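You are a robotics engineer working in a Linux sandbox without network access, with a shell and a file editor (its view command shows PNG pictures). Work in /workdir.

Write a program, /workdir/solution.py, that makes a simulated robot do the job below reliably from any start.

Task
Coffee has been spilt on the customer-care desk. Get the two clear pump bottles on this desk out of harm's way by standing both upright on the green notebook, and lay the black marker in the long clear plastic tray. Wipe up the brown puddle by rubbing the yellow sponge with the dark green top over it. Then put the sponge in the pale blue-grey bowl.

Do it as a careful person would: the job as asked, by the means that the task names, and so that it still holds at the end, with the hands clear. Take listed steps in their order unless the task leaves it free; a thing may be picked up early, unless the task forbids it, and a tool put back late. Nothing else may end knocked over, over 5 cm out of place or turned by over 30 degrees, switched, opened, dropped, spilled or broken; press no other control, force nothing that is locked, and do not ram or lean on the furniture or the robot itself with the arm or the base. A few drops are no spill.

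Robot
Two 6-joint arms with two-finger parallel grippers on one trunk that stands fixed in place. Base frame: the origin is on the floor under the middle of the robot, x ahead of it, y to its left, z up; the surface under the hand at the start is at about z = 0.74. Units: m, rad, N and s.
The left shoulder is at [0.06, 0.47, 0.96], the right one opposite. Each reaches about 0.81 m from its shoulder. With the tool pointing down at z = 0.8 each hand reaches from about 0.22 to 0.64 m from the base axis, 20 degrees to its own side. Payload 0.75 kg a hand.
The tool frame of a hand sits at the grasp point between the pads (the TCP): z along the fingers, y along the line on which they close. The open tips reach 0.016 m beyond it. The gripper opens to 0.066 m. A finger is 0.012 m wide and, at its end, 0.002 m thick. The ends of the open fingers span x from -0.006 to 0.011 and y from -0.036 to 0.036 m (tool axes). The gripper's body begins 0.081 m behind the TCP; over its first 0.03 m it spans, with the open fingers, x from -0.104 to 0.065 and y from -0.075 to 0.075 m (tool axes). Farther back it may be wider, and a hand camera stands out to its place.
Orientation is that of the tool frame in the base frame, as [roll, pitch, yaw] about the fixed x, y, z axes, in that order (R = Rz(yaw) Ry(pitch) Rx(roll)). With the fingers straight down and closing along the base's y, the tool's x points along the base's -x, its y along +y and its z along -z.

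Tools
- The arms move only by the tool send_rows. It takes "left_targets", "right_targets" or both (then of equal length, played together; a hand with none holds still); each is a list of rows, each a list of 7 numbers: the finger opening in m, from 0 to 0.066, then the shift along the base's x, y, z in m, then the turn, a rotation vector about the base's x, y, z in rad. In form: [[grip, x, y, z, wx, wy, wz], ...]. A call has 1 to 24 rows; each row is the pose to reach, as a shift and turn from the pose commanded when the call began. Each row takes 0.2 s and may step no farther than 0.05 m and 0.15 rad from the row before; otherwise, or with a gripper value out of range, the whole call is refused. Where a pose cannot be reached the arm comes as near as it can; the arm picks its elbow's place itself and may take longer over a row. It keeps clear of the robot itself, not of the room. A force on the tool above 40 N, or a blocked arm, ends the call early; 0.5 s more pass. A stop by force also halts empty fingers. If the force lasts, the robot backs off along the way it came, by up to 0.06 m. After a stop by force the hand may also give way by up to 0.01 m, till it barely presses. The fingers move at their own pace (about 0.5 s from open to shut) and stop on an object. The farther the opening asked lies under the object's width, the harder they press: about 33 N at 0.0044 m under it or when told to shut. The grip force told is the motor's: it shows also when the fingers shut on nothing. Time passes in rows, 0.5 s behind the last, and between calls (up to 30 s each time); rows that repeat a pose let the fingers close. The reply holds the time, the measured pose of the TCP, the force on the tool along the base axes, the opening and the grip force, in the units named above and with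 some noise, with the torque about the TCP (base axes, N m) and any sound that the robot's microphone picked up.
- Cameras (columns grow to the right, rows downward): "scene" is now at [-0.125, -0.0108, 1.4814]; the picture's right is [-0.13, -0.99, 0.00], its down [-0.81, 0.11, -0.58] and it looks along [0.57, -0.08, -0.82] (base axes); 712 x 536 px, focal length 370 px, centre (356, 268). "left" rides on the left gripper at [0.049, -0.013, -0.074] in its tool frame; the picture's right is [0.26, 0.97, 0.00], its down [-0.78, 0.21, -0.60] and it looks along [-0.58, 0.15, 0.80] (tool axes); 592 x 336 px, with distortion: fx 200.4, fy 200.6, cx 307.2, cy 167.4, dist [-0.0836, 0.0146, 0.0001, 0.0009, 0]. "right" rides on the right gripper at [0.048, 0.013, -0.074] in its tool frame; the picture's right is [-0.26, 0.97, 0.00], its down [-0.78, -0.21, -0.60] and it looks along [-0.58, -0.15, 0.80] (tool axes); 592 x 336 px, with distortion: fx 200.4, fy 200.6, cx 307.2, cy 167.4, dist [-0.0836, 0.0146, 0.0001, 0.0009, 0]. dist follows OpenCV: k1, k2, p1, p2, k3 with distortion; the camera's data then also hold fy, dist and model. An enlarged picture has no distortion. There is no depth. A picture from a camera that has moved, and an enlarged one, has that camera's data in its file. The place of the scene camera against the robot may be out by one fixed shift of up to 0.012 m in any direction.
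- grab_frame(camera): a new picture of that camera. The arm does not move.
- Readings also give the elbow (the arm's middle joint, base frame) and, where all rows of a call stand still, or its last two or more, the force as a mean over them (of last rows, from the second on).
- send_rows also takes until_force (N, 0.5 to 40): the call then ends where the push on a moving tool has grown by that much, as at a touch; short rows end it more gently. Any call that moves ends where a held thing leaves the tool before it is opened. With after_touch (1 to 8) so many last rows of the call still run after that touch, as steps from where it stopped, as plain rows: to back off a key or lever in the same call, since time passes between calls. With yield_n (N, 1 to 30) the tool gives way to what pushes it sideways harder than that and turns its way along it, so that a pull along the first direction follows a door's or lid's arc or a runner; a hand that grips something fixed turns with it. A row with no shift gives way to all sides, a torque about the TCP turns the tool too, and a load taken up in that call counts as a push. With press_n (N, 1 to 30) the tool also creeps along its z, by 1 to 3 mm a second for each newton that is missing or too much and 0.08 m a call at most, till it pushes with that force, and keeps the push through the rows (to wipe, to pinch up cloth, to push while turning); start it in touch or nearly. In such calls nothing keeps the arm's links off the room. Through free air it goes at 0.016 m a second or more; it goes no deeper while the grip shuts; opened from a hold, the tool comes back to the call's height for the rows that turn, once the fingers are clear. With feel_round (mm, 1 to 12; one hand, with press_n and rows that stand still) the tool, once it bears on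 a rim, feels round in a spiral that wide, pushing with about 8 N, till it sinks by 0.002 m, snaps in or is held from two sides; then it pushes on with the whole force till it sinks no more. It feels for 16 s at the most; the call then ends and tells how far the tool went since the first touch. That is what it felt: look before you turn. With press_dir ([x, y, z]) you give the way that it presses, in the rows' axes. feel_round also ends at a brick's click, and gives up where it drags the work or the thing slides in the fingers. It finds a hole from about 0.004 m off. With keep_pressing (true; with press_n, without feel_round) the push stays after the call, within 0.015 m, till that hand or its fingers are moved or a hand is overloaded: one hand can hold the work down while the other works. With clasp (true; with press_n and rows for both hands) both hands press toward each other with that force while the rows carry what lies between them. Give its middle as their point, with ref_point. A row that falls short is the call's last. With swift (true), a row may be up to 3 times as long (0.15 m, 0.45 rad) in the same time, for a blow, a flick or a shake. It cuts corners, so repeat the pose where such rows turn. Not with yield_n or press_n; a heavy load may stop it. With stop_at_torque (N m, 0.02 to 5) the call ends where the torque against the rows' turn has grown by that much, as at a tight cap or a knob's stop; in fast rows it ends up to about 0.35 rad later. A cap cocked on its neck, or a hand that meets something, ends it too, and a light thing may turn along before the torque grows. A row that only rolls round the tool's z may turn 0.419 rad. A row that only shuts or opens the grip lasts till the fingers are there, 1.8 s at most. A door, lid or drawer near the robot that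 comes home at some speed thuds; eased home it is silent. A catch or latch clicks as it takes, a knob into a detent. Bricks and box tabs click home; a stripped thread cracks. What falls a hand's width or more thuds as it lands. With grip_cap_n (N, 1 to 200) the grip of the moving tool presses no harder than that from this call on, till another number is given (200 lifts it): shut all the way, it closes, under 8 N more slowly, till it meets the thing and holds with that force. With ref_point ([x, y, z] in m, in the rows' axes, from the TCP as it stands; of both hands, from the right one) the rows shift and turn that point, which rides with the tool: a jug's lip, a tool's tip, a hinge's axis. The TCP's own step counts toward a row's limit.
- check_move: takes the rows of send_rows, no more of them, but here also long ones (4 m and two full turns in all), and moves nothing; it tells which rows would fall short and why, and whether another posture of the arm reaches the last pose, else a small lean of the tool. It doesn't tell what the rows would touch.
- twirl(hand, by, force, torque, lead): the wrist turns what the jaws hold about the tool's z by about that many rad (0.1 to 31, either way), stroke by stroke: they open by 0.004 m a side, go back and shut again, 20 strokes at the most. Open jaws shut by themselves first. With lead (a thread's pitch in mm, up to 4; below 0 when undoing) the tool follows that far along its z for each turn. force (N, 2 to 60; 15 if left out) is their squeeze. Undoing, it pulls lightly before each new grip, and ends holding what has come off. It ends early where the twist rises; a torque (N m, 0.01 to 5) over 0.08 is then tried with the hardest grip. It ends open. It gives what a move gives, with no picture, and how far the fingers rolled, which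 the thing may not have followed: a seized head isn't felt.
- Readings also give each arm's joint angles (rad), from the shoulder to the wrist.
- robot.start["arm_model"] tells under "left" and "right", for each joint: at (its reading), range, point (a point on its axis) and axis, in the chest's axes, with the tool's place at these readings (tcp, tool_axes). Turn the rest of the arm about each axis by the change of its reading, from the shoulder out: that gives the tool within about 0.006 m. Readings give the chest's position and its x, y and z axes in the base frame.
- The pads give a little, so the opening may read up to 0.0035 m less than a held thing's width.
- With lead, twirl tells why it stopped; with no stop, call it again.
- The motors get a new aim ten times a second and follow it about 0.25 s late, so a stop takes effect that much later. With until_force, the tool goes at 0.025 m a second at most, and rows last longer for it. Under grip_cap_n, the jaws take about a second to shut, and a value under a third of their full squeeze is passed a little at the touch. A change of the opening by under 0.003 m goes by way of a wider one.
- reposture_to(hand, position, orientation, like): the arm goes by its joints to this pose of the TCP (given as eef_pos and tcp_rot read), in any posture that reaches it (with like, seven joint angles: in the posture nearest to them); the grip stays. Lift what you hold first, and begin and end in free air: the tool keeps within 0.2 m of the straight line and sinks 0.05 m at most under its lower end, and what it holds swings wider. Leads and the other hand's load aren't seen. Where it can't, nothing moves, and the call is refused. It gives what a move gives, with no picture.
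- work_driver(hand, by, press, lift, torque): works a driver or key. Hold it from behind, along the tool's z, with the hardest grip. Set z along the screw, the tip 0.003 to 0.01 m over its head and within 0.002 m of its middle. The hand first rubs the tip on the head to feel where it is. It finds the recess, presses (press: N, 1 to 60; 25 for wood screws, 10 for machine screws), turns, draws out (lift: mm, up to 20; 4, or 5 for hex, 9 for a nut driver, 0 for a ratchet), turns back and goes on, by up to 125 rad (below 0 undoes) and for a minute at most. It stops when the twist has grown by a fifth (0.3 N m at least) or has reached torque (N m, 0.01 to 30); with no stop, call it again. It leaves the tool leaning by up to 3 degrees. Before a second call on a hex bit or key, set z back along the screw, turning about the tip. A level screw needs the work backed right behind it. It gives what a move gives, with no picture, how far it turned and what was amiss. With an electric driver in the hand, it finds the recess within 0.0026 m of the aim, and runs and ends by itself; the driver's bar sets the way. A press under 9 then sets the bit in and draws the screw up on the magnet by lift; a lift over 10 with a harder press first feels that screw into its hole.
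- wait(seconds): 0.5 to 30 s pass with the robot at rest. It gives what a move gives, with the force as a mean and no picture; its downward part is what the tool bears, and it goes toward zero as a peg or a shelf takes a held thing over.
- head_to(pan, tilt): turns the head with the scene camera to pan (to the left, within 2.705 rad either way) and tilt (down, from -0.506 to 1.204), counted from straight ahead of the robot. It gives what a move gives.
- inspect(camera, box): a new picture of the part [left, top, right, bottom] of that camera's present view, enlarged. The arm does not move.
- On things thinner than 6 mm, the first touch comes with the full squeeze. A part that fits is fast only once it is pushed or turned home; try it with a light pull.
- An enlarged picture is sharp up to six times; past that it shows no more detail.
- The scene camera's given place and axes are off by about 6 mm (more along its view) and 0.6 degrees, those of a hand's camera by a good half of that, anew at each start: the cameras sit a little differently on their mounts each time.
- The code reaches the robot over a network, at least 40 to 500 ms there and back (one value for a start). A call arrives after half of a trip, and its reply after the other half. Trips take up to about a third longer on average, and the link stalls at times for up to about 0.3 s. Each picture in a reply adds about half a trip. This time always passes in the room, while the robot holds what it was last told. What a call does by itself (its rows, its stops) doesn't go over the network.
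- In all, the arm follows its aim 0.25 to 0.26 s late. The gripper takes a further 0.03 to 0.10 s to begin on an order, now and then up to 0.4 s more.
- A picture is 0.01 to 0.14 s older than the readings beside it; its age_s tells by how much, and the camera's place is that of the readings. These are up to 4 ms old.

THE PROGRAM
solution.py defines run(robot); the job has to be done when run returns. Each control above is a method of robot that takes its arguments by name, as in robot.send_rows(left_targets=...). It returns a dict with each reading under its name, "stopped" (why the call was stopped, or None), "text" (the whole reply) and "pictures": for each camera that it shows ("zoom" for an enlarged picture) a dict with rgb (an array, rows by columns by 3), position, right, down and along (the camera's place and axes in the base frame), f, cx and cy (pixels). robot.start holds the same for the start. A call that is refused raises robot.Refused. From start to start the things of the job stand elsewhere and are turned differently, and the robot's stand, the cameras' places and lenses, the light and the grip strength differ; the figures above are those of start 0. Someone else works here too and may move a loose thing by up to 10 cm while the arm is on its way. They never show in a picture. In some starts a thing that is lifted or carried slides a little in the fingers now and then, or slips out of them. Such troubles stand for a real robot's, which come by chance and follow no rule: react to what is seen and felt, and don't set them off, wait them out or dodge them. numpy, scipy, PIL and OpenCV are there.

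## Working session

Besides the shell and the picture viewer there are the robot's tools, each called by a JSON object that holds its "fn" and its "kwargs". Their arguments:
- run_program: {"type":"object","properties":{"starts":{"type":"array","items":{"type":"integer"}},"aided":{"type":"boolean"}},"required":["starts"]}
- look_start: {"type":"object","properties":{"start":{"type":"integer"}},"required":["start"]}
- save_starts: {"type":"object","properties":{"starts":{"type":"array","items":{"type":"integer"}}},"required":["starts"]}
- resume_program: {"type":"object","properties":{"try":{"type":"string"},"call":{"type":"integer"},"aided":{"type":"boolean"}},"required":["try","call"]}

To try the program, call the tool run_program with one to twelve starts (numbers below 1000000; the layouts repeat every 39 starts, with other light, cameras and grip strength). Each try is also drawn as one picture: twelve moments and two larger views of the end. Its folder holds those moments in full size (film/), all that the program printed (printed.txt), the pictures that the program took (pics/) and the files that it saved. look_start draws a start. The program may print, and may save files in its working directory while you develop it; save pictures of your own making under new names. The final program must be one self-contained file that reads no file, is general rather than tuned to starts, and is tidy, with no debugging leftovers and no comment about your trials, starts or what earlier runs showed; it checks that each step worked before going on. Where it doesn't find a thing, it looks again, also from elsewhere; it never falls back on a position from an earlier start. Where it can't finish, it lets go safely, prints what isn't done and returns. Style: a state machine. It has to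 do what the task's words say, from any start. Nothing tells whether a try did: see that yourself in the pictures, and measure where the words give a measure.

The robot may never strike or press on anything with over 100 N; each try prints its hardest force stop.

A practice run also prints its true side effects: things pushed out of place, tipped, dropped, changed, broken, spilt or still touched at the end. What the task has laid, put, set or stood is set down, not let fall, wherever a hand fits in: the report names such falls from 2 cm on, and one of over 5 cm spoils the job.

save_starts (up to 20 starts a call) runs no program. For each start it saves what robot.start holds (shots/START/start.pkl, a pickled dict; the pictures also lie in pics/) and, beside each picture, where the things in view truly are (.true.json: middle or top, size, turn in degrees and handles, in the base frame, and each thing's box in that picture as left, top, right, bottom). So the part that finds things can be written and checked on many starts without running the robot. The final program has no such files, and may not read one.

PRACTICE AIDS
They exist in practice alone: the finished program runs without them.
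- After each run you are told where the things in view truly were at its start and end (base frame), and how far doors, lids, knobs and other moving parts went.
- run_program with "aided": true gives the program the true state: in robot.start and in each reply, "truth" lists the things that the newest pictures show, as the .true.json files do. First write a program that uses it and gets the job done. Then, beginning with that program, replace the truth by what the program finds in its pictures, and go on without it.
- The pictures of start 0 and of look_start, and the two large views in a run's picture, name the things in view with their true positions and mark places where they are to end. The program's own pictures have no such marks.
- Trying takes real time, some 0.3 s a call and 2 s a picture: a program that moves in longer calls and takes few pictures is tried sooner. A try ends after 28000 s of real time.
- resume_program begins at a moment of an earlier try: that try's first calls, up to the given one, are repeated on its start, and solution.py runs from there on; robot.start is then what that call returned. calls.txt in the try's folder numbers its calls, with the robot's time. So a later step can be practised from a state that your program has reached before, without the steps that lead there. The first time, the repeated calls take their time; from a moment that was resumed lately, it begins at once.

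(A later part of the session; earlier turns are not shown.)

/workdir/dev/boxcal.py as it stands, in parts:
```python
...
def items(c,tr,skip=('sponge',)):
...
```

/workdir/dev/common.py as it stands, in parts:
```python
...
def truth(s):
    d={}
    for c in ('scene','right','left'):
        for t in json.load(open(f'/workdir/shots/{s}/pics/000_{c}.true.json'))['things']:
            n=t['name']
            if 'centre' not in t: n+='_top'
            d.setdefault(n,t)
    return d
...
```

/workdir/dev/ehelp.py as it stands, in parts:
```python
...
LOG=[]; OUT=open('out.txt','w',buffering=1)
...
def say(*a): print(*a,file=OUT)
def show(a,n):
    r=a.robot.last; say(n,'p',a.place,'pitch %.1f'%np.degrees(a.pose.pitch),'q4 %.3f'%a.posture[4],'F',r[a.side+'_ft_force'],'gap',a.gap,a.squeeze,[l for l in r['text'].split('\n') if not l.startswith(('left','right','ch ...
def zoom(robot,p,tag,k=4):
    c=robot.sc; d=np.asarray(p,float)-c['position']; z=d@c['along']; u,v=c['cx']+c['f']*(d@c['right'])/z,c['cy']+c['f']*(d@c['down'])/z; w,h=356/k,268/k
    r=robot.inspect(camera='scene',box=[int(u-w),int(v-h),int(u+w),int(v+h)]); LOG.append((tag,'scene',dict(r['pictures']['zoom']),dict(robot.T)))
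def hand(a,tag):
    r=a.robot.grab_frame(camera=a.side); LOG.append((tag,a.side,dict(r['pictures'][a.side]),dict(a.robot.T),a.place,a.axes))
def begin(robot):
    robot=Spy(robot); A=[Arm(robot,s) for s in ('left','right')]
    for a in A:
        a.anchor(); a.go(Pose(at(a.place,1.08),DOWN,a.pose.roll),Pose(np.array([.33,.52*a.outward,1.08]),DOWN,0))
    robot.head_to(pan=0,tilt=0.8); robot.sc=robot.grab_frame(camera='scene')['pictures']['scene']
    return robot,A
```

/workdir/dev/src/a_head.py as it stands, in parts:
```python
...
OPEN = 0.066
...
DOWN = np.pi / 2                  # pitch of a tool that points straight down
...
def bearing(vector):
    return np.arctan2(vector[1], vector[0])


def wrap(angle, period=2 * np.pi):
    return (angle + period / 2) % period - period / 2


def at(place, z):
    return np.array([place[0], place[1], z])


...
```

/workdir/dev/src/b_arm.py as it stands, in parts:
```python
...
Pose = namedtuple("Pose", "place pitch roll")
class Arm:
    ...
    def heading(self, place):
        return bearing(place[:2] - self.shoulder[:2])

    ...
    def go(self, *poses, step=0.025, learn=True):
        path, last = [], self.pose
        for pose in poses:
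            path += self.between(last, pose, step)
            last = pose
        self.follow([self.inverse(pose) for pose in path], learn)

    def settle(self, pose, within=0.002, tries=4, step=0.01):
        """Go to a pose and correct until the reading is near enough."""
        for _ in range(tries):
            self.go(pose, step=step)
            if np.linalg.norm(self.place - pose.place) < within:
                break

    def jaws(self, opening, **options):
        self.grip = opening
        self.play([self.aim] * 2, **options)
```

```bash
cd /workdir/dev; cat ehelp.py e5.py common.py lv.py mont.py; cat an1.py
```

```text
import pickle
np.set_printoptions(precision=4,suppress=True,linewidth=200)
LOG=[]; OUT=open('out.txt','w',buffering=1)
class Spy:
    def __init__(s,r): s.r=r; s.start=r.start; s.Refused=r.Refused; s.T={}; s.last=r.start; s.note(r.start)
    def note(s,x):
        for t in x.get('truth',[]):
            if 'centre' in t: s.T[t['name']]=t
        if 'time' in x: s.last=x
    def __getattr__(s,n):
        def f(**k):
            x=getattr(s.r,n)(**k); s.note(x); return x
        return f
def say(*a): print(*a,file=OUT)
def show(a,n):
    r=a.robot.last; say(n,'p',a.place,'pitch %.1f'%np.degrees(a.pose.pitch),'q4 %.3f'%a.posture[4],'F',r[a.side+'_ft_force'],'gap',a.gap,a.squeeze,[l for l in r['text'].split('\n') if not l.startswith(('left','right','chest','head','time'))])
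def zoom(robot,p,tag,k=4):
    c=robot.sc; d=np.asarray(p,float)-c['position']; z=d@c['along']; u,v=c['cx']+c['f']*(d@c['right'])/z,c['cy']+c['f']*(d@c['down'])/z; w,h=356/k,268/k
    r=robot.inspect(camera='scene',box=[int(u-w),int(v-h),int(u+w),int(v+h)]); LOG.append((tag,'scene',dict(r['pictures']['zoom']),dict(robot.T)))
def hand(a,tag):
    r=a.robot.grab_frame(camera=a.side); LOG.append((tag,a.side,dict(r['pictures'][a.side]),dict(a.robot.T),a.place,a.axes))
def begin(robot):
    robot=Spy(robot); A=[Arm(robot,s) for s in ('left','right')]
    for a in A:
        a.anchor(); a.go(Pose(at(a.place,1.08),DOWN,a.pose.roll),Pose(np.array([.33,.52*a.outward,1.08]),DOWN,0))
    robot.head_to(pan=0,tilt=0.8); robot.sc=robot.grab_frame(camera='scene')['pictures']['scene']
    return robot,A
def run(robot):
    robot,A=begin(robot); a=A[1]; T=robot.T
    try: job(robot,a,T)
    finally: pickle.dump(LOG,open('log.pkl','wb'))
def job(robot,a,T):
    nb=T['notebook']; ax=level(np.radians(nb['yaw']+90)); nb=np.array(nb['centre'])
    if ax@(nb-a.shoulder)<0: ax=-ax
    for name,z,sg,pitch in (('front sanitizer bottle',.9135,1,35),('back sanitizer bottle',.9055,-1,40)):
        pitch=np.radians(pitch); c=at(T[name]['centre'],z); out=level(a.heading(c)); P=lambda p:Pose(p,pitch,0)
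        a.go(P(c-out*.09+UP*.08),P(c-out*.07+UP*.01)); hand(a,'far'); a.settle(P(c-out*.035)); hand(a,'near'); a.settle(P(c)); hand(a,'at'); show(a,'at')
        a.jaws(0.0); show(a,'shut'); hand(a,'shut'); zoom(robot,c-UP*.06,'shut'); say(T[name])
        a.load=3; a.go(P(c+UP*.04),step=.008); show(a,'lift'); a.go(P(c+UP*.04),step=.008); show(a,'lift'); say(a.learnt); zoom(robot,c-UP*.04,'lift'); say(T[name])
        g=at(nb+ax*sg*.047,z+.012); a.go(P(g+UP*.028),step=.015); show(a,'carried'); hand(a,'carried'); zoom(robot,g-UP*.06,'carried'); say(T[name])
        for dz in (.012,.006,0,-.006): a.go(P(g+UP*dz),step=.005,learn=False); show(a,f'down{dz}')
        a.load=0; a.go(a.pose,learn=False); a.jaws(OPEN); show(a,'open'); zoom(robot,g-UP*.06,'open'); say(T[name])
        out=level(a.heading(g)); a.go(P(g-out*.06+UP*.02),P(g-out*.07+UP*.12),step=.015)
    m=np.array(T['marker']['centre'])+[0,-.005,0]; P=lambda p,h:Pose(p,DOWN,wrap(a.heading(p)-h,np.pi))
    a.grip=.04; a.go(P(at(m,1.0),np.pi/2),P(at(m,.83),np.pi/2)); hand(a,'mfar'); a.settle(P(at(m,.785),np.pi/2)); hand(a,'mnear'); a.settle(P(at(m,.7595),np.pi/2)); a.jaws(0.0); show(a,'mshut')
    a.go(P(at(m,.84),np.pi/2),step=.01); t=np.array(T['acrylic pen tray']['centre']); a.go(P(at(t,.84),0)); a.settle(P(at(t,.82),0)); hand(a,'tray'); zoom(robot,at(t,.8),'tray'); say(T['marker'])
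    for z in (.79,.782,.776): a.go(P(at(t,z),0),step=.005,learn=False); show(a,f'tray{z}')
    zoom(robot,at(t,.8),'tray2'); say(T['marker'],T['acrylic pen tray']); a.go(a.pose,learn=False)
    a.jaws(.021); show(a,'open'); a.go(P(at(t,.88),0),step=.01); zoom(robot,at(t,.8),'tray3'); say(T['marker'],T['acrylic pen tray'])
    s=T['sponge']; k=np.array(s['corners']); d=max(k[1]-k[0],k[2]-k[1],key=lambda d:np.hypot(*d[:2])); h=bearing(d); s=np.array(s['centre'])
    a.grip=OPEN; a.go(P(at(s,.88),h)); a.settle(P(at(s,.83),h)); hand(a,'sfar'); a.settle(P(at(s,.797),h),.001); hand(a,'snear')
    a.go(P(at(s,.768),h),step=.005,learn=False); show(a,'sdown'); hand(a,'sat'); zoom(robot,at(s,.8),'sat'); say(T['sponge'])
    for g in (.056,.05,.044): a.jaws(g); show(a,f'sq{g}')
    hand(a,'sshut'); a.go(P(at(s,.81),h),step=.01); zoom(robot,at(s,.8),'slift'); say(T['sponge'])
    p=np.array([.43,-.08,0]); a.go(P(at(p,.81),h))
    for z in (.775,.77,.765,.76,.755): a.go(P(at(p,z),h),step=.005,learn=False); show(a,f'press{z}')
    zoom(robot,at(p,.78),'press'); say(T['sponge'])
    for d in ([.03,0,0],[-.03,0,0],[0,0,0],[0,.025,0],[0,-.025,0],[0,0,0]): a.go(P(at(p+d,.758),h),step=.008,learn=False); show(a,f'rub{d}')
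    a.go(P(at(p,.85),h),step=.01); b=np.array(T['plastic bowl']['centre']); a.go(P(at(b,.85),h)); hand(a,'bowl'); zoom(robot,at(p,.78),'wiped'); say(T['sponge'])
    for z in (.79,.78,.774,.768): a.go(P(at(b,z),h),step=.007,learn=False); show(a,f'bowl{z}')
    a.go(a.pose,learn=False); a.jaws(OPEN); a.go(P(at(b,.9),h),step=.01); zoom(robot,at(b,.78),'end'); say(T['sponge'])
import json, pickle, numpy as np, cv2
def truth(s):
    d={}
    for c in ('scene','right','left'):
        for t in json.load(open(f'/workdir/shots/{s}/pics/000_{c}.true.json'))['things']:
            n=t['name']
            if 'centre' not in t: n+='_top'
            d.setdefault(n,t)
    return d
def start(s): return pickle.load(open(f'/workdir/shots/{s}/start.pkl','rb'))
import sys,pickle,cv2
from mont import mont
L=pickle.load(open(f'../runs/{sys.argv[1]}/log.pkl','rb')); ims=[]
tags=sys.argv[4:]
for l in L:
    if tags and l[0] not in tags and l[1] not in tags and l[0]+':'+l[1][0] not in tags: continue
    im=l[2]['rgb'][...,::-1].copy()
    if im.shape[0]>400: im=cv2.resize(im,None,fx=.627,fy=.627,interpolation=cv2.INTER_AREA)
    cv2.putText(im,l[0],(5,18),0,.6,(0,255,255),2); ims.append(im)
mont(ims,'a.png',int(sys.argv[2]),float(sys.argv[3]))
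import sys,cv2,numpy as np
def mont(files,out,cols=2,scale=1.0):
    ims=[cv2.imread(f) if isinstance(f,str) else f for f in files]
    ims=[cv2.resize(i,None,fx=scale,fy=scale,interpolation=cv2.INTER_AREA) for i in ims]
    h=max(i.shape[0] for i in ims); w=max(i.shape[1] for i in ims)
    rows=(len(ims)+cols-1)//cols
    M=np.zeros((rows*h,cols*w,3),np.uint8)
    for k,i in enumerate(ims):
        M[k//cols*h:k//cols*h+i.shape[0],k%cols*w:k%cols*w+i.shape[1]]=i
        if isinstance(files[k],str): cv2.putText(M,'/'.join(files[k].split('/')[-3::2]),(k%cols*w+3,k//cols*h+12),0,0.4,(0,255,255),1)
    cv2.imwrite(out,M)
if __name__=='__main__':
    mont(sys.argv[3:],'/workdir/dev/a.png',int(sys.argv[1]),float(sys.argv[2]))
from common import *
from base0 import *
from mont import mont
from scipy.ndimage import map_coordinates
import sys
np.set_printoptions(precision=1,suppress=True,linewidth=200)
class Cam:
    def __init__(s,p):
        s.rgb=p['rgb']; s.t=np.array(p['position'],float); s.R=Rot.from_matrix(np.array([p['right'],p['down'],p['along']]).T).as_matrix()
        s.f=np.array([p['f'],p.get('fy',p['f'])]); s.c=np.array([p['cx'],p['cy']])-0.5; s.k=p.get('dist',np.zeros(5))
    def moved(s,x):
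        import copy; c=copy.copy(s); c.t=s.t+x[:3]; c.R=rotv(x[3:6])@s.R; return c
    def px(s,P):
        d=(np.asarray(P)-s.t)@s.R; z=np.maximum(d[...,2],1e-3); x=d[...,0]/z;y=d[...,1]/z; r=x*x+y*y; k=s.k
        g=1+k[0]*r+k[1]*r*r
        return np.stack([x*g+2*k[2]*x*y+k[3]*(r+2*x*x),y*g+k[2]*(r+2*y*y)+2*k[3]*x*y],-1)*s.f+s.c
    def on(s,uv,z):
        d=np.c_[(uv-s.c)/s.f,np.ones(len(uv))]@s.R.T
        return s.t+d*((z-s.t[2])/d[:,2:])
def samp(im,uv): return map_coordinates(im,[uv[...,1],uv[...,0]],order=1,mode='nearest')
def masks(rgb):
    f=cv2.GaussianBlur(rgb.astype(np.float32),(0,0),0.7); v=f.sum(2); w=np.median(f[v>np.percentile(v,75)],0); f=f/w
    r,g,b=f.transpose(2,0,1)
    return dict(green=(g>1.15*r+0.02)&(g>1.05*b)&(r<0.62),brown=(r>1.2*g)&(r>1.5*b)&(b<0.5)&(r>0.2),dark=f.max(2)<0.5)
def rect(c,yaw,a,b,z,sides=range(4)):
    R=rotv([0,0,np.radians(yaw)]); C=np.array([[a,-b],[a,b],[-a,b],[-a,-b]])/2; P=[];T=[]
    for i in sides:
        for t in np.linspace(.12,.88,14): P.append([*(C[i]*(1-t)+C[(i+1)%4]*t),0]);T.append([*(C[(i+1)%4]-C[i]),0])
    return np.array(P)@R.T+[c[0],c[1],z],np.array(T)@R.T
def ell(c,yaw,a,b,z,n=40):
    R=rotv([0,0,np.radians(yaw)]); t=np.linspace(0,2*np.pi,n,endpoint=False)
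    return np.c_[a*np.cos(t),b*np.sin(t),0*t]@R.T+[c[0],c[1],z],np.c_[-a*np.sin(t),b*np.cos(t),0*t]@R.T
def edges(c,P,T,w):
    u=c.px(P); t=c.px(P+T*1e-3)-u; t/=np.linalg.norm(t,axis=1,keepdims=True); n=np.c_[-t[:,1],t[:,0]]
    o=np.arange(-w,w+.01,.25); f=cv2.GaussianBlur(c.rgb.astype(np.float32),(0,0),1)
    pr=np.stack([samp(f[...,k],u[:,None]+n[:,None]*o[None,:,None]) for k in range(3)],-1)
    g=np.linalg.norm(np.gradient(pr,axis=1),axis=2); ok=(u>5).all(1)&(u<np.array(c.rgb.shape[1::-1])-5).all(1)
    return u+n*o[g.argmax(1)][:,None],n*ok[:,None]
def scene_cal(maps,t):
    n=t['notebook'];b=t['plastic bowl'];tr=t['acrylic pen tray']
    M=[rect(n['centre'],n['yaw'],.155,.21,.7515,(0,1,3)),ell(b['centre'],b['yaw'],.078,.076,.7955),rect(tr['centre'],tr['yaw'],.214,.057,.788)]
    for k in ('front','back'):
        h=t[k+' sanitizer bottle pump']['handles'][0]; M.append(ell(h,0,.0125,.0125,h[2],20))
    P=np.vstack([m[0] for m in M]);T=np.vstack([m[1] for m in M])
    m=masks(maps[0].rgb)['green'].astype(np.uint8); cs=max(cv2.findContours(m,0,1)[0],key=cv2.contourArea)[:,0]
    q=cv2.minAreaRect(maps[0].on(cs,.752)[:,:2].astype(np.float32)*1000); x=np.zeros(6); x[:2]=np.array(n['centre'][:2])-np.array(q[0])/1000
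    for w in (12,10,8,6,4,3,2,2):
        E=[edges(c.moved(x),P,T,w) for c in maps]
        x=least_squares(lambda x:np.r_[np.concatenate([((c.moved(x).px(P)-e)*n).sum(1) for c,(e,n) in zip(maps,E)]),x*100],x,loss='cauchy',f_scale=w/4).x
    return x,P
def draw(c,P,col=(255,0,255)):
    im=c.rgb[...,::-1].copy()
    for u in c.px(P):
        if abs(u).max()<3000: cv2.circle(im,tuple(np.round(u).astype(int)),0,col,-1)
    return im
if __name__=='__main__':
  out=[];ims=[]
  for run in sys.argv[1:]:
    log=pickle.load(open(f'../runs/{run}/log.pkl','rb')); t=truth(0)
    maps=[Cam(l[1]['pictures']['zoom']) for l in log if l[0]=='map']
    x,P=scene_cal(maps,t); print(run,'scene',x[:3]*1000,np.degrees(x[3:])); maps=[m.moved(x) for m in maps]; xs=x
    if not ims: mont([draw(m,P) for m in maps],'b.png')
    def outline(c,kind,p,z):
        cs=cv2.findContours(masks(c.rgb)[kind].astype(np.uint8),0,1)[0]
        k=max(cs,key=lambda k:cv2.pointPolygonTest(k,tuple(c.px(np.array(p,float))),True))[:,0]
        return c.on(k[::len(k)//70],z)
    sp=np.array(t['sponge']['corners']); d=sp[0]-sp[3]
    O=[('green',outline(maps[0],'green',t['notebook']['centre'],.751)),('brown',outline(maps[1],'brown',[.42,-.075,.74],.741)),('green',rect(t['sponge']['centre'],np.degrees(np.arctan2(d[1],d[0])),.09,.06,.770)[0]),('dark',outline(maps[1],'dark',t['marker cap']['centre'],.749))]
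    poses=[l for l in log if l[0]=='pose']
    for side in ('left','right'):
      L=[l for l in poses if l[1]==side]
      fm=np.max([l[3]['pictures'][side]['rgb'].max(2) for l in L],0)<110; fm=cv2.dilate(fm.astype(np.uint8),np.ones((9,9))); fm[:3]=fm[-3:]=1;fm[:,:3]=fm[:,-3:]=1
      for l in L:
        c=Cam(l[3]['pictures'][side]); ms=masks(c.rgb); D={}
        for k,m in ms.items():
            m=(m&(fm==0)).astype(np.uint8); cv2.drawContours(m,cv2.findContours(m,0,1)[0],-1,1,-1); m=cv2.morphologyEx(m,cv2.MORPH_OPEN,np.ones((3,3)))
            D[k]=np.where(m,0.5-cv2.distanceTransform(m,2,5),cv2.distanceTransform(1-m,2,5)-0.5)
        best=None
        for x0 in [np.zeros(3)]+list(np.random.RandomState(0).randn(6,3)*.04):
          x=np.r_[0,0,0,x0]
          for fs in (10,4,2,1,1):
            vis=[samp(fm.astype(float),c.moved(x).px(P))<.01 for k,P in O]
            r=least_squares(lambda x:np.r_[np.concatenate([samp(D[k],c.moved(x).px(P[v])) for (k,P),v in zip(O,vis)]),x[:3]*fs*50],x,loss='cauchy',f_scale=fs,diff_step=None,x_scale=.01); x=r.x
          sc=np.mean(abs(r.fun)<1)
          if best is None or sc>best[0]: best=(sc,x)
        sc,x=best; c2=c.moved(x); rd=l[2]; p=np.array(rd[side+'_eef_pos']); R=Rot.from_euler('xyz',rd[side+'_tcp_rot']).as_matrix()
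        dp=c2.t+rotv(x[3:])@(p-c.t)-p; q=np.array(rd[side+'_joint angles']); H=rotv([0,0,q[0]*(1 if side=='right' else -1)])
        print(side[0],'q',np.degrees(q[[0,1,3,5,6]]).round(),'fit %.2f'%sc,'dTCP(arm)',dp@H*1000,'rot(arm)',np.degrees(x[3:]@H),'rot(tool)',np.degrees(x[3:]@R))
        out.append((run,side,q,p,R,dp,x,xs,sc)); ims.append(draw(c2,np.vstack([o[1] for o in O])))
  pickle.dump(out,open('an1.pkl','wb')); mont(ims[1:18:2],'a.png',3,0.9)
```

View /workdir/start0/pics/000_scene.png

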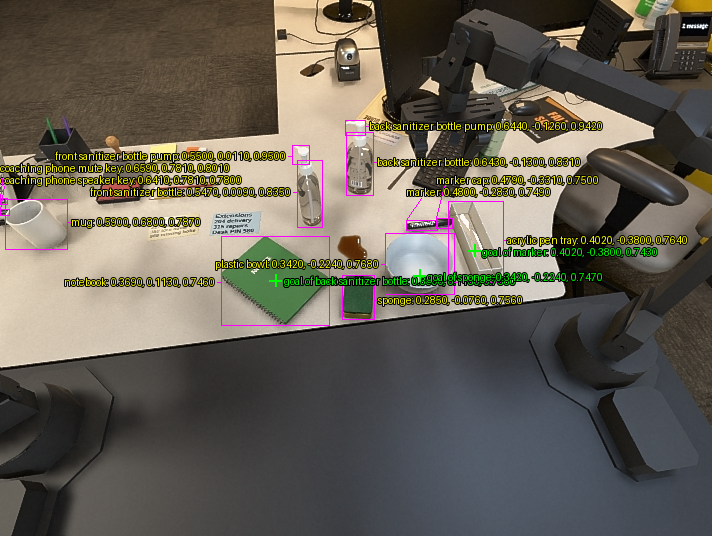

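```bash
cd /workdir/dev; python -c "
from common import *
for k,v in truth(0).items(): print(k,{a:b for a,b in v.items() if a not in('name','box')})
"; ls ../runs/008_start0; python lv.py 008_start0 3 0.9 right
```

```text
front sanitizer bottle {'centre': [0.547, 0.009, 0.835], 'size': [0.062, 0.051, 0.19], 'yaw': 172.0, 'tilt': 0, 'foot_top_z': [0.74, 0.929]}
notebook {'centre': [0.369, 0.113, 0.746], 'size': [0.155, 0.21, 0.013], 'yaw': -45.0, 'tilt': 0, 'foot_top_z': [0.74, 0.753]}
back sanitizer bottle {'centre': [0.643, -0.13, 0.831], 'size': [0.072, 0.056, 0.182], 'yaw': 67.0, 'tilt': 0, 'foot_top_z': [0.74, 0.921]}
marker {'centre': [0.48, -0.283, 0.749], 'size': [0.017, 0.017, 0.106], 'yaw': -180.0, 'tilt': 89, 'foot_top_z': [0.737, 0.762]}
acrylic pen tray_top {'top': [0.402, -0.38, 0.743], 'size': [0.204, 0.048], 'yaw': 180.0}
sponge {'centre': [0.285, -0.076, 0.756], 'corners': [[0.322, -0.115, 0.757], [0.335, -0.056, 0.743], [0.247, -0.038, 0.743], [0.235, -0.096, 0.743]], 'top_z': 0.772}
plastic bowl {'centre': [0.342, -0.224, 0.768], 'size': [0.156, 0.152, 0.056], 'yaw': -165.0, 'tilt': 0, 'foot_top_z': [0.74, 0.796]}
mug {'centre': [0.59, 0.68, 0.787], 'size': [0.116, 0.078, 0.095], 'yaw': 20.0, 'tilt': 0, 'foot_top_z': [0.74, 0.835], 'handles': [[0.641, 0.698, 0.795]]}
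front sanitizer bottle pump {'centre': [0.55, 0.011, 0.95], 'handles': [[0.547, 0.009, 0.961]], 'moves': 'slides', 'axis': [0.0, 0.0, -1.0], 'now': -0.0, 'shut_open': [0.0, 0.013]}
back sanitizer bottle pump {'centre': [0.644, -0.126, 0.942], 'handles': [[0.643, -0.13, 0.953]], 'moves': 'slides', 'axis': [0.0, 0.0, -1.0], 'now': -0.0, 'shut_open': [0.0, 0.013]}
acrylic pen tray {'centre': [0.402, -0.38, 0.764], 'size': [0.215, 0.058, 0.048], 'yaw': 180.0, 'tilt': 0, 'foot_top_z': [0.74, 0.788]}
marker cap {'centre': [0.479, -0.331, 0.75], 'size': [0.023, 0.022, 0.04], 'yaw': -180.0, 'tilt': 89, 'foot_top_z': [0.735, 0.765]}
coaching phone speaker key {'centre': [0.641, 0.781, 0.78], 'handles': [[0.64, 0.781, 0.781]], 'moves': 'slides', 'axis': [0.77, 0.0, -0.64], 'now': 0.0, 'shut_open': [0.0, 0.002]}
coaching phone mute key {'centre': [0.659, 0.781, 0.801], 'handles': [[0.658, 0.781, 0.802]], 'moves': 'slides', 'axis': [0.77, 0.0, -0.64], 'now': 0.0, 'shut_open': [0.0, 0.002]}
coaching phone hold key {'centre': [0.677, 0.781, 0.823], 'handles': [[0.676, 0.781, 0.824]], 'moves': 'slides', 'axis': [0.77, 0.0, -0.64], 'now': 0.0, 'shut_open': [0.0, 0.002]}
coaching phone hash key {'centre': [0.641, 0.815, 0.78], 'handles': [[0.64, 0.815, 0.781]], 'moves': 'slides', 'axis': [0.77, 0.0, -0.64], 'now': 0.0, 'shut_open': [0.0, 0.002]}
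calls.txt
film
film.png
log.pkl
out.txt
pics
printed.txt
solution.py
```

View /workdir/dev/a.png

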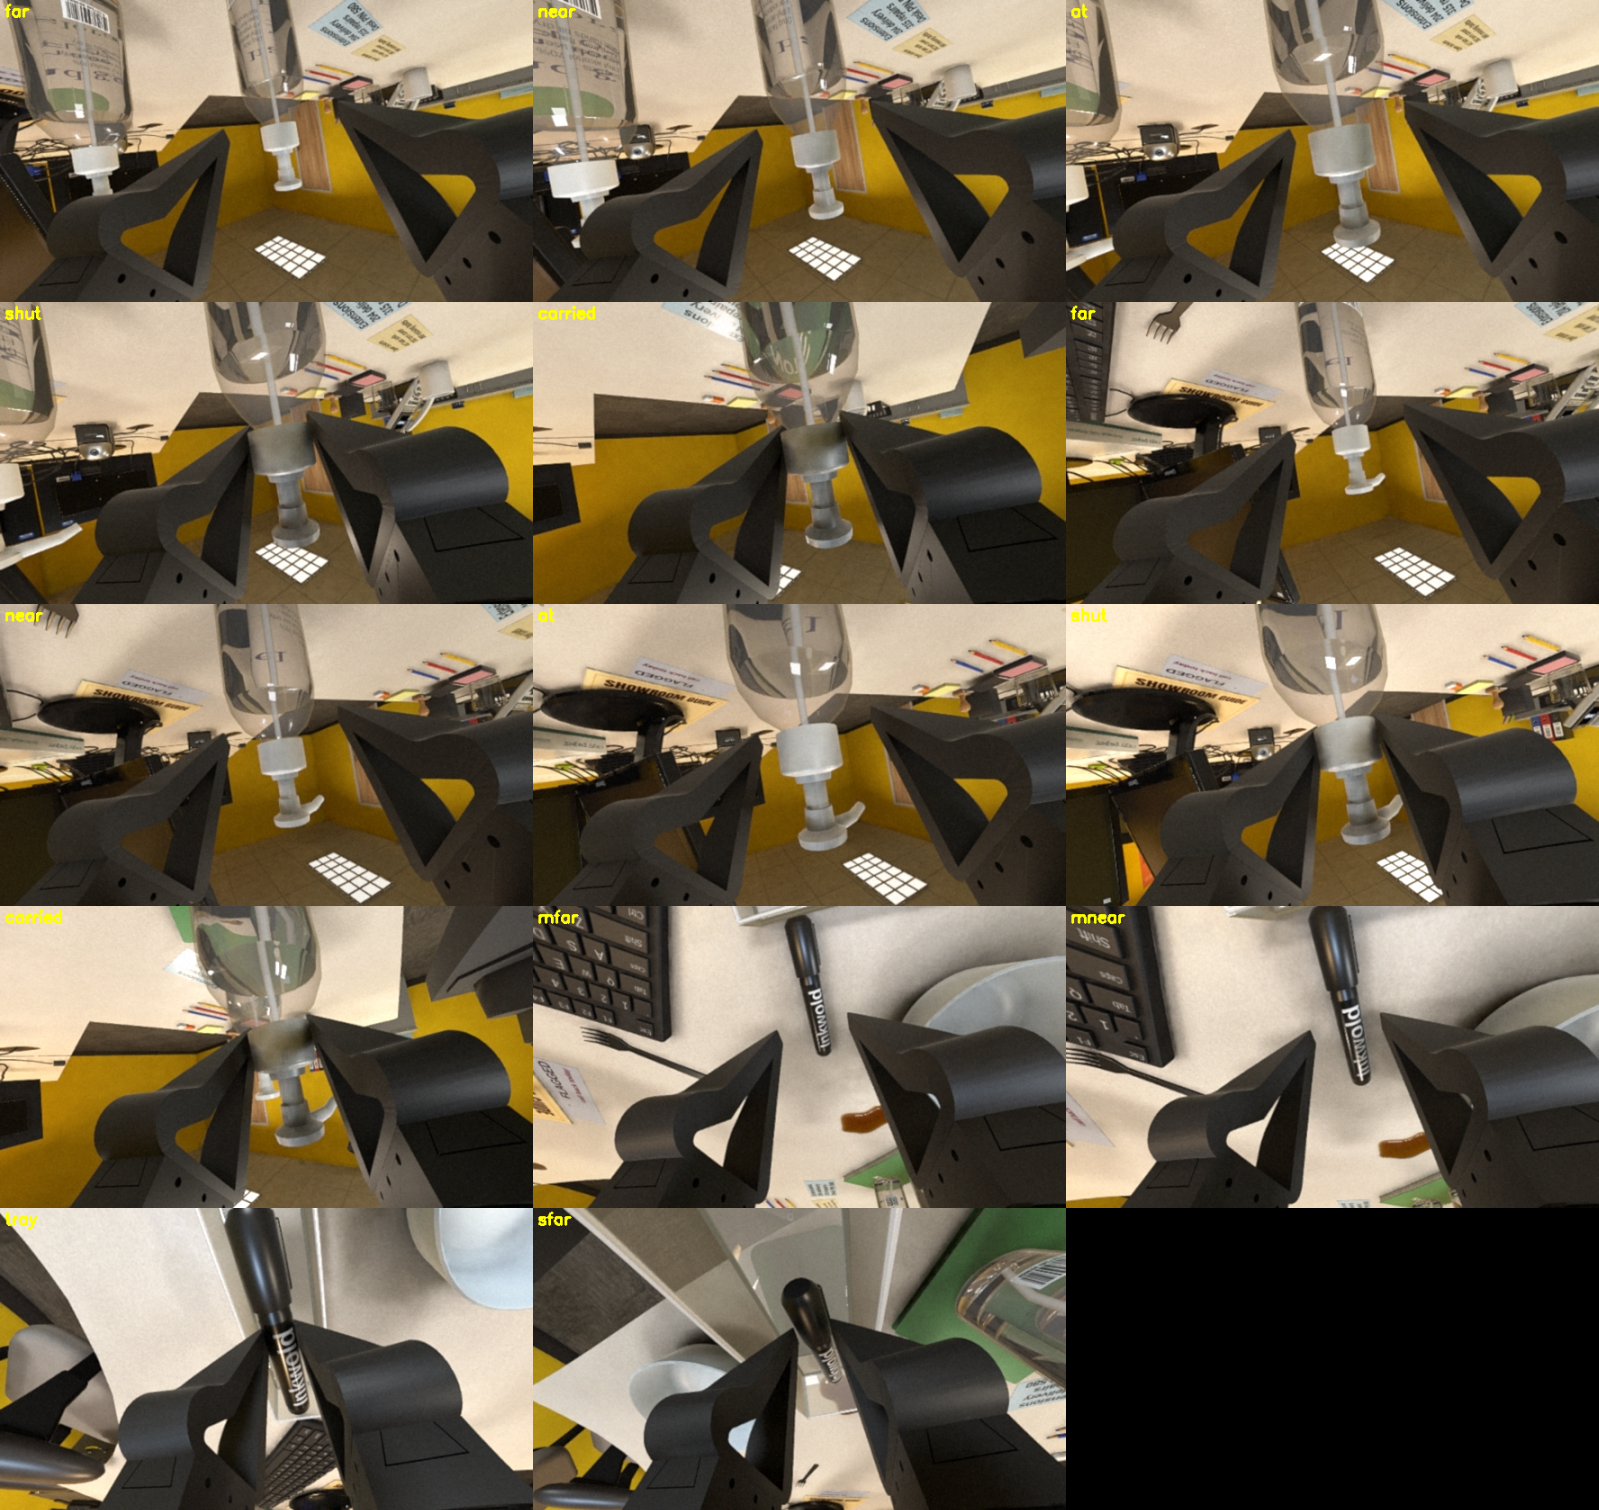

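```bash
cd /workdir/dev; cat > e6.py <<'EOF'
def run(robot):
    robot,A=begin(robot); a=A[1]; T=robot.T
    try: job(robot,a,T)
    finally: pickle.dump(LOG,open('log.pkl','wb'))
def job(robot,a,T):
    P=lambda p,h:Pose(p,DOWN,wrap(a.heading(p)-h,np.pi))
    s=T['sponge']; k=np.array(s['corners']); d=max(k[1]-k[0],k[2]-k[1],key=lambda d:np.hypot(*d[:2])); h=bearing(d); s=np.array(s['centre'])
    p=np.array([.43,-.08,0]); zoom(robot,at(p,.74),'before')
    a.grip=OPEN; a.go(P(at(s,1.0),h),P(at(s,.88),h)); a.settle(P(at(s,.83),h)); hand(a,'sfar'); a.settle(P(at(s,.797),h),.001); hand(a,'snear')
    a.go(P(at(s,.768),h),step=.005,learn=False); show(a,'sdown'); say(T['sponge'])
    try: a.jaws(0.0,grip_cap_n=12)
    except Setback as e: say('SETBACK',e)
    show(a,'sq')
    hand(a,'sshut'); a.go(P(at(s,.81),h),step=.01); show(a,'lift'); zoom(robot,at(s,.8),'slift'); say(T['sponge'])
    a.go(P(at(p,.81),h)); hand(a,'over')
    for z in (.775,.77,.765,.76): a.go(P(at(p,z),h),step=.005,learn=False); show(a,f'press{z}')
    zoom(robot,at(p,.78),'press'); hand(a,'press'); say(T['sponge'])
    for d in ([.03,0,0],[-.03,0,0],[0,0,0],[0,.025,0],[0,-.025,0],[0,0,0]): a.go(P(at(p+d,.76),h),step=.008,learn=False); show(a,f'rub{d}'); say(a.posture)
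    hand(a,'rubbed'); say(T['sponge'])
    a.go(P(at(p,.85),h),step=.01); b=np.array(T['plastic bowl']['centre']); a.go(P(at(b,.85),h)); hand(a,'bowl'); zoom(robot,at(p,.74),'wiped'); say(T['sponge'])
    for z in (.79,.78,.774,.768): a.go(P(at(b,z),h),step=.007,learn=False); show(a,f'bowl{z}')
    hand(a,'inbowl'); say(T['sponge'])
    a.go(a.pose,learn=False); a.jaws(OPEN); show(a,'open'); a.go(P(at(b,.9),h),step=.01); zoom(robot,at(b,.78),'end'); say(T['sponge'])
EOF
cat src/a_head.py src/b_arm.py ehelp.py e6.py > ../solution.py
```

```text
(no output)
```

{"fn": "run_program", "kwargs": {"starts": [0], "aided": true}}

```text
start 0: the program ran to its end; ended at 83 s after 49 calls; force stops 0; side effects: none; picture: runs/010_start0/film.png
truly, at the start (base frame, m): front sanitizer bottle middle [0.547, 0.009, 0.835], turned 172.0 degrees; notebook middle [0.369, 0.113, 0.746], turned -45.0 degrees; back sanitizer bottle middle [0.643, -0.13, 0.831], turned 67.0 degrees; marker middle [0.48, -0.283, 0.749], turned -180.0 degrees; acrylic pen tray top [0.402, -0.38, 0.743], turned 180.0 degrees; sponge middle [0.285, -0.076, 0.756]; plastic bowl middle [0.342, -0.224, 0.768], turned -165.0 degrees; mug middle [0.59, 0.68, 0.787], turned 20.0 degrees; front sanitizer bottle pump middle [0.55, 0.011, 0.95], slid to -0.0 (shut 0.0, open 0.013); back sanitizer bottle pump middle [0.644, -0.126, 0.942], slid to -0.0 (shut 0.0, open 0.013); acrylic pen tray middle [0.402, -0.38, 0.764], turned 180.0 degrees; marker cap middle [0.479, -0.331, 0.75], turned -180.0 degrees; coaching phone speaker key middle [0.641, 0.781, 0.78], slid to 0.0 (shut 0.0, open 0.002); coaching phone mute key middle [0.659, 0.781, 0.801], slid to 0.0 (shut 0.0, open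 0.002); coaching phone hold key middle [0.677, 0.781, 0.823], slid to 0.0 (shut 0.0, open 0.002); coaching phone hash key middle [0.641, 0.815, 0.78], slid to 0.0 (shut 0.0, open 0.002)
truly, at the end (base frame, m): front sanitizer bottle middle [0.547, 0.009, 0.835], turned 172.0 degrees; notebook middle [0.369, 0.113, 0.746], turned -45.0 degrees; back sanitizer bottle middle [0.643, -0.13, 0.831], turned 67.0 degrees; marker middle [0.48, -0.283, 0.749], turned -180.0 degrees; acrylic pen tray top [0.402, -0.38, 0.743], turned 180.0 degrees; sponge middle [0.342, -0.223, 0.761]; plastic bowl middle [0.342, -0.224, 0.768], turned -165.0 degrees; acrylic pen tray middle [0.402, -0.38, 0.764], turned 180.0 degrees; marker cap middle [0.479, -0.331, 0.75], turned -180.0 degrees; front sanitizer bottle pump middle [0.55, 0.011, 0.95], slid to -0.0 (shut 0.0, open 0.013); back sanitizer bottle pump middle [0.644, -0.126, 0.942], slid to -0.0 (shut 0.0, open 0.013); control key middle [0.591, -0.384, 0.754], slid to 0.0 (shut 0.0, open 0.003); caps key middle [0.616, -0.356, 0.756], slid to 0.0 (shut 0.0, open 0.003); tick key middle [0.632, -0.32, 0.758], slid to 0.0 (shut 0.0, open 0.003); tab key middle [0.625, -0.339, 0.757], slid to 0.0 (shut 0.0, open 0.003); shift key middle [0.609, -0.374, 0.755], slid to 0.0 (shut 0.0, open 0.003)
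truly, parts that move: front sanitizer bottle pump slides from 0 (shut) to 13 (open) mm: -0 at the start, -0 to -0 on the way, -0 at the end; back sanitizer bottle pump slides from 0 (shut) to 13 (open) mm: -0 at the start, -0 to -0 on the way, -0 at the end; coaching phone speaker key slides from 0 (shut) to 2 (open) mm: 0 at the start, 0 to 0 on the way, 0 at the end; coaching phone mute key slides from 0 (shut) to 2 (open) mm: 0 at the start, 0 to 0 on the way, 0 at the end; coaching phone hold key slides from 0 (shut) to 2 (open) mm: 0 at the start, 0 to 0 on the way, 0 at the end; coaching phone hash key slides from 0 (shut) to 2 (open) mm: 0 at the start, 0 to 0 on the way, 0 at the end; control key slides from 0 (shut) to 3 (open) mm: 0 at the start, 0 to 0 on the way, 0 at the end; tick key slides from 0 (shut) to 3 (open) mm: 0 at the start, 0 to 0 on the way, 0 at the end
```

```bash
cd /workdir/dev; cut -c1-260 ../runs/010_start0/out.txt; python lv.py 010_start0 3 0.8
```

```text
sdown p [ 0.2852 -0.0762  0.768 ] pitch 90.1 q4 0.000 F [0.5, 1.3, -1.6] gap 0.0659 0.1 []
{'name': 'sponge', 'centre': [0.285, -0.077, 0.756], 'corners': [[0.323, -0.115, 0.757], [0.335, -0.056, 0.769], [0.247, -0.039, 0.743], [0.235, -0.097, 0.743]], 'top_z': 0.772}
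sq p [ 0.2853 -0.076   0.7682] pitch 90.0 q4 0.002 F [3.6, 4.2, -0.8] gap 0.0385 7.5 []
lift p [ 0.2857 -0.076   0.8088] pitch 90.2 q4 0.003 F [2.0, 4.5, -3.2] gap 0.0329 8.9 []
{'name': 'sponge', 'centre': [0.286, -0.076, 0.794], 'corners': [[0.321, -0.114, 0.781], [0.333, -0.052, 0.781], [0.251, -0.037, 0.783], [0.239, -0.1, 0.782]], 'top_z': 0.812}
press0.775 p [ 0.4287 -0.0824  0.7732] pitch 90.3 q4 0.000 F [-0.9, -0.2, -1.8] gap 0.0312 9.7 []
press0.77 p [ 0.4315 -0.079   0.7699] pitch 89.6 q4 0.000 F [5.2, 5.9, -0.9] gap 0.0314 9.8 []
press0.765 p [ 0.4303 -0.0799  0.7672] pitch 89.9 q4 0.000 F [-1.9, -4.6, -0.5] gap 0.0314 10.3 []
press0.76 p [ 0.4319 -0.0784  0.7655] pitch 89.5 q4 0.003 F [1.0, 2.0, 3.1] gap 0.0315 10.3 []
{'name': 'sponge', 'centre': [0.431, -0.078, 0.756], 'corners': [[0.467, -0.117, 0.744], [0.479, -0.056, 0.769], [0.396, -0.041, 0.743], [0.385, -0.102, 0.743]], 'top_z': 0.773}
rub[0.03, 0, 0] p [ 0.4586 -0.0754  0.7658] pitch 89.5 q4 0.007 F [2.6, 4.4, 3.0] gap 0.0314 10.0 []
[0.778 0.974 0.    0.984 0.007 1.175 0.974]
rub[-0.03, 0, 0] p [ 0.4052 -0.0787  0.7664] pitch 88.8 q4 -0.003 F [11.0, 9.6, 2.7] gap 0.0314 9.8 []
[ 0.848  0.822  0.     1.288 -0.003  1.011  1.054]
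rub[0, 0, 0] p [ 0.4274 -0.0757  0.7662] pitch 89.6 q4 0.005 F [-13.4, -10.5, 3.0] gap 0.0314 10.4 []
[0.82  0.888 0.    1.157 0.005 1.089 1.014]
rub[0, 0.025, 0] p [ 0.4334 -0.0568  0.7655] pitch 89.8 q4 -0.003 F [-10.0, -13.3, 3.6] gap 0.0314 10.2 []
[ 0.836  0.962  0.     1.012 -0.003  1.164  1.04 ]
rub[0, -0.025, 0] p [ 0.4309 -0.1012  0.7667] pitch 89.0 q4 0.002 F [0.0, 0.1, 2.5] gap 0.0314 10.2 []
[0.782 0.827 0.    1.276 0.002 1.021 0.977]
rub[0, 0, 0] p [ 0.4343 -0.0827  0.7656] pitch 89.7 q4 -0.005 F [-4.8, -8.4, 3.3] gap 0.0314 10.0 []
[ 0.805  0.89   0.     1.155 -0.005  1.091  1.014]
{'name': 'sponge', 'centre': [0.434, -0.083, 0.756], 'corners': [[0.469, -0.122, 0.744], [0.482, -0.061, 0.769], [0.399, -0.046, 0.769], [0.387, -0.107, 0.744]], 'top_z': 0.773}
{'name': 'sponge', 'centre': [0.341, -0.223, 0.835], 'corners': [[0.375, -0.262, 0.822], [0.387, -0.199, 0.822], [0.307, -0.185, 0.824], [0.295, -0.248, 0.823]], 'top_z': 0.853}
bowl0.79 p [ 0.3417 -0.2228  0.7903] pitch 90.1 q4 0.003 F [-2.1, -2.4, -2.2] gap 0.0312 9.7 []
bowl0.78 p [ 0.3417 -0.2227  0.7796] pitch 90.1 q4 0.005 F [1.7, 1.1, -3.4] gap 0.0312 9.4 []
bowl0.774 p [ 0.3418 -0.2238  0.7748] pitch 89.9 q4 -0.002 F [4.5, 4.1, -2.1] gap 0.0312 10.1 []
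bowl0.768 p [ 0.3423 -0.2232  0.7707] pitch 89.8 q4 -0.002 F [-4.2, -3.8, 1.3] gap 0.0314 10.1 []
{'name': 'sponge', 'centre': [0.342, -0.223, 0.76], 'corners': [[0.378, -0.261, 0.748], [0.389, -0.2, 0.748], [0.307, -0.185, 0.748], [0.296, -0.246, 0.747]], 'top_z': 0.777}
open p [ 0.3427 -0.2225  0.7709] pitch 89.6 q4 0.000 F [1.7, 2.0, -3.4] gap 0.0659 0.1 []
{'name': 'sponge', 'centre': [0.342, -0.223, 0.761], 'corners': [[0.381, -0.26, 0.773], [0.391, -0.201, 0.749], [0.303, -0.185, 0.749], [0.293, -0.245, 0.773]], 'top_z': 0.777}
```

View /workdir/dev/a.png

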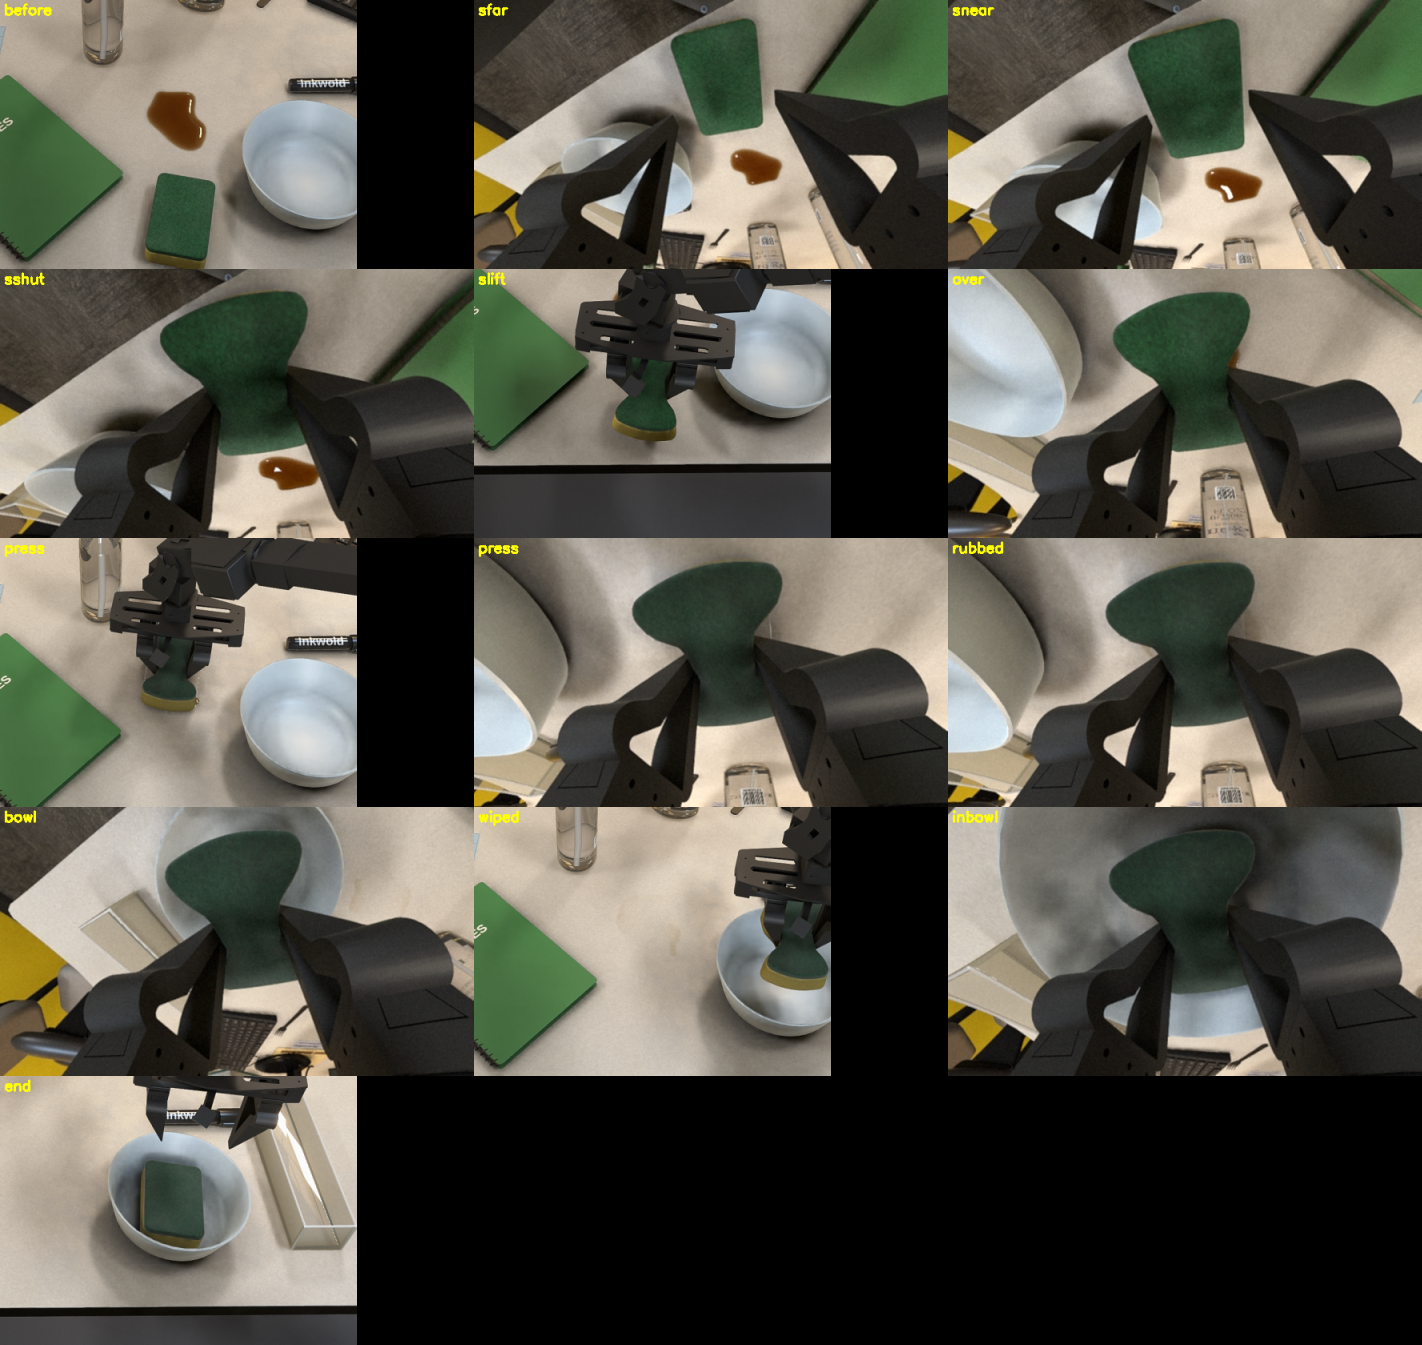

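```bash
cd /workdir/dev; python -c "
import pickle,cv2,numpy as np
L=pickle.load(open('../runs/010_start0/log.pkl','rb'))
ims=[l[2]['rgb'][...,::-1][120:420,200:520] for l in L if l[0] in('before','wiped')]
e=np.clip((ims[1].astype(float)-ims[1].mean(2,keepdims=True)*np.array([.88,.99,1.13]))*8+128,0,255).astype(np.uint8)
cv2.imwrite('a.png',cv2.resize(np.hstack(ims+[e]),None,fx=1.5,fy=1.5))
"
```

```text
(no output)
```

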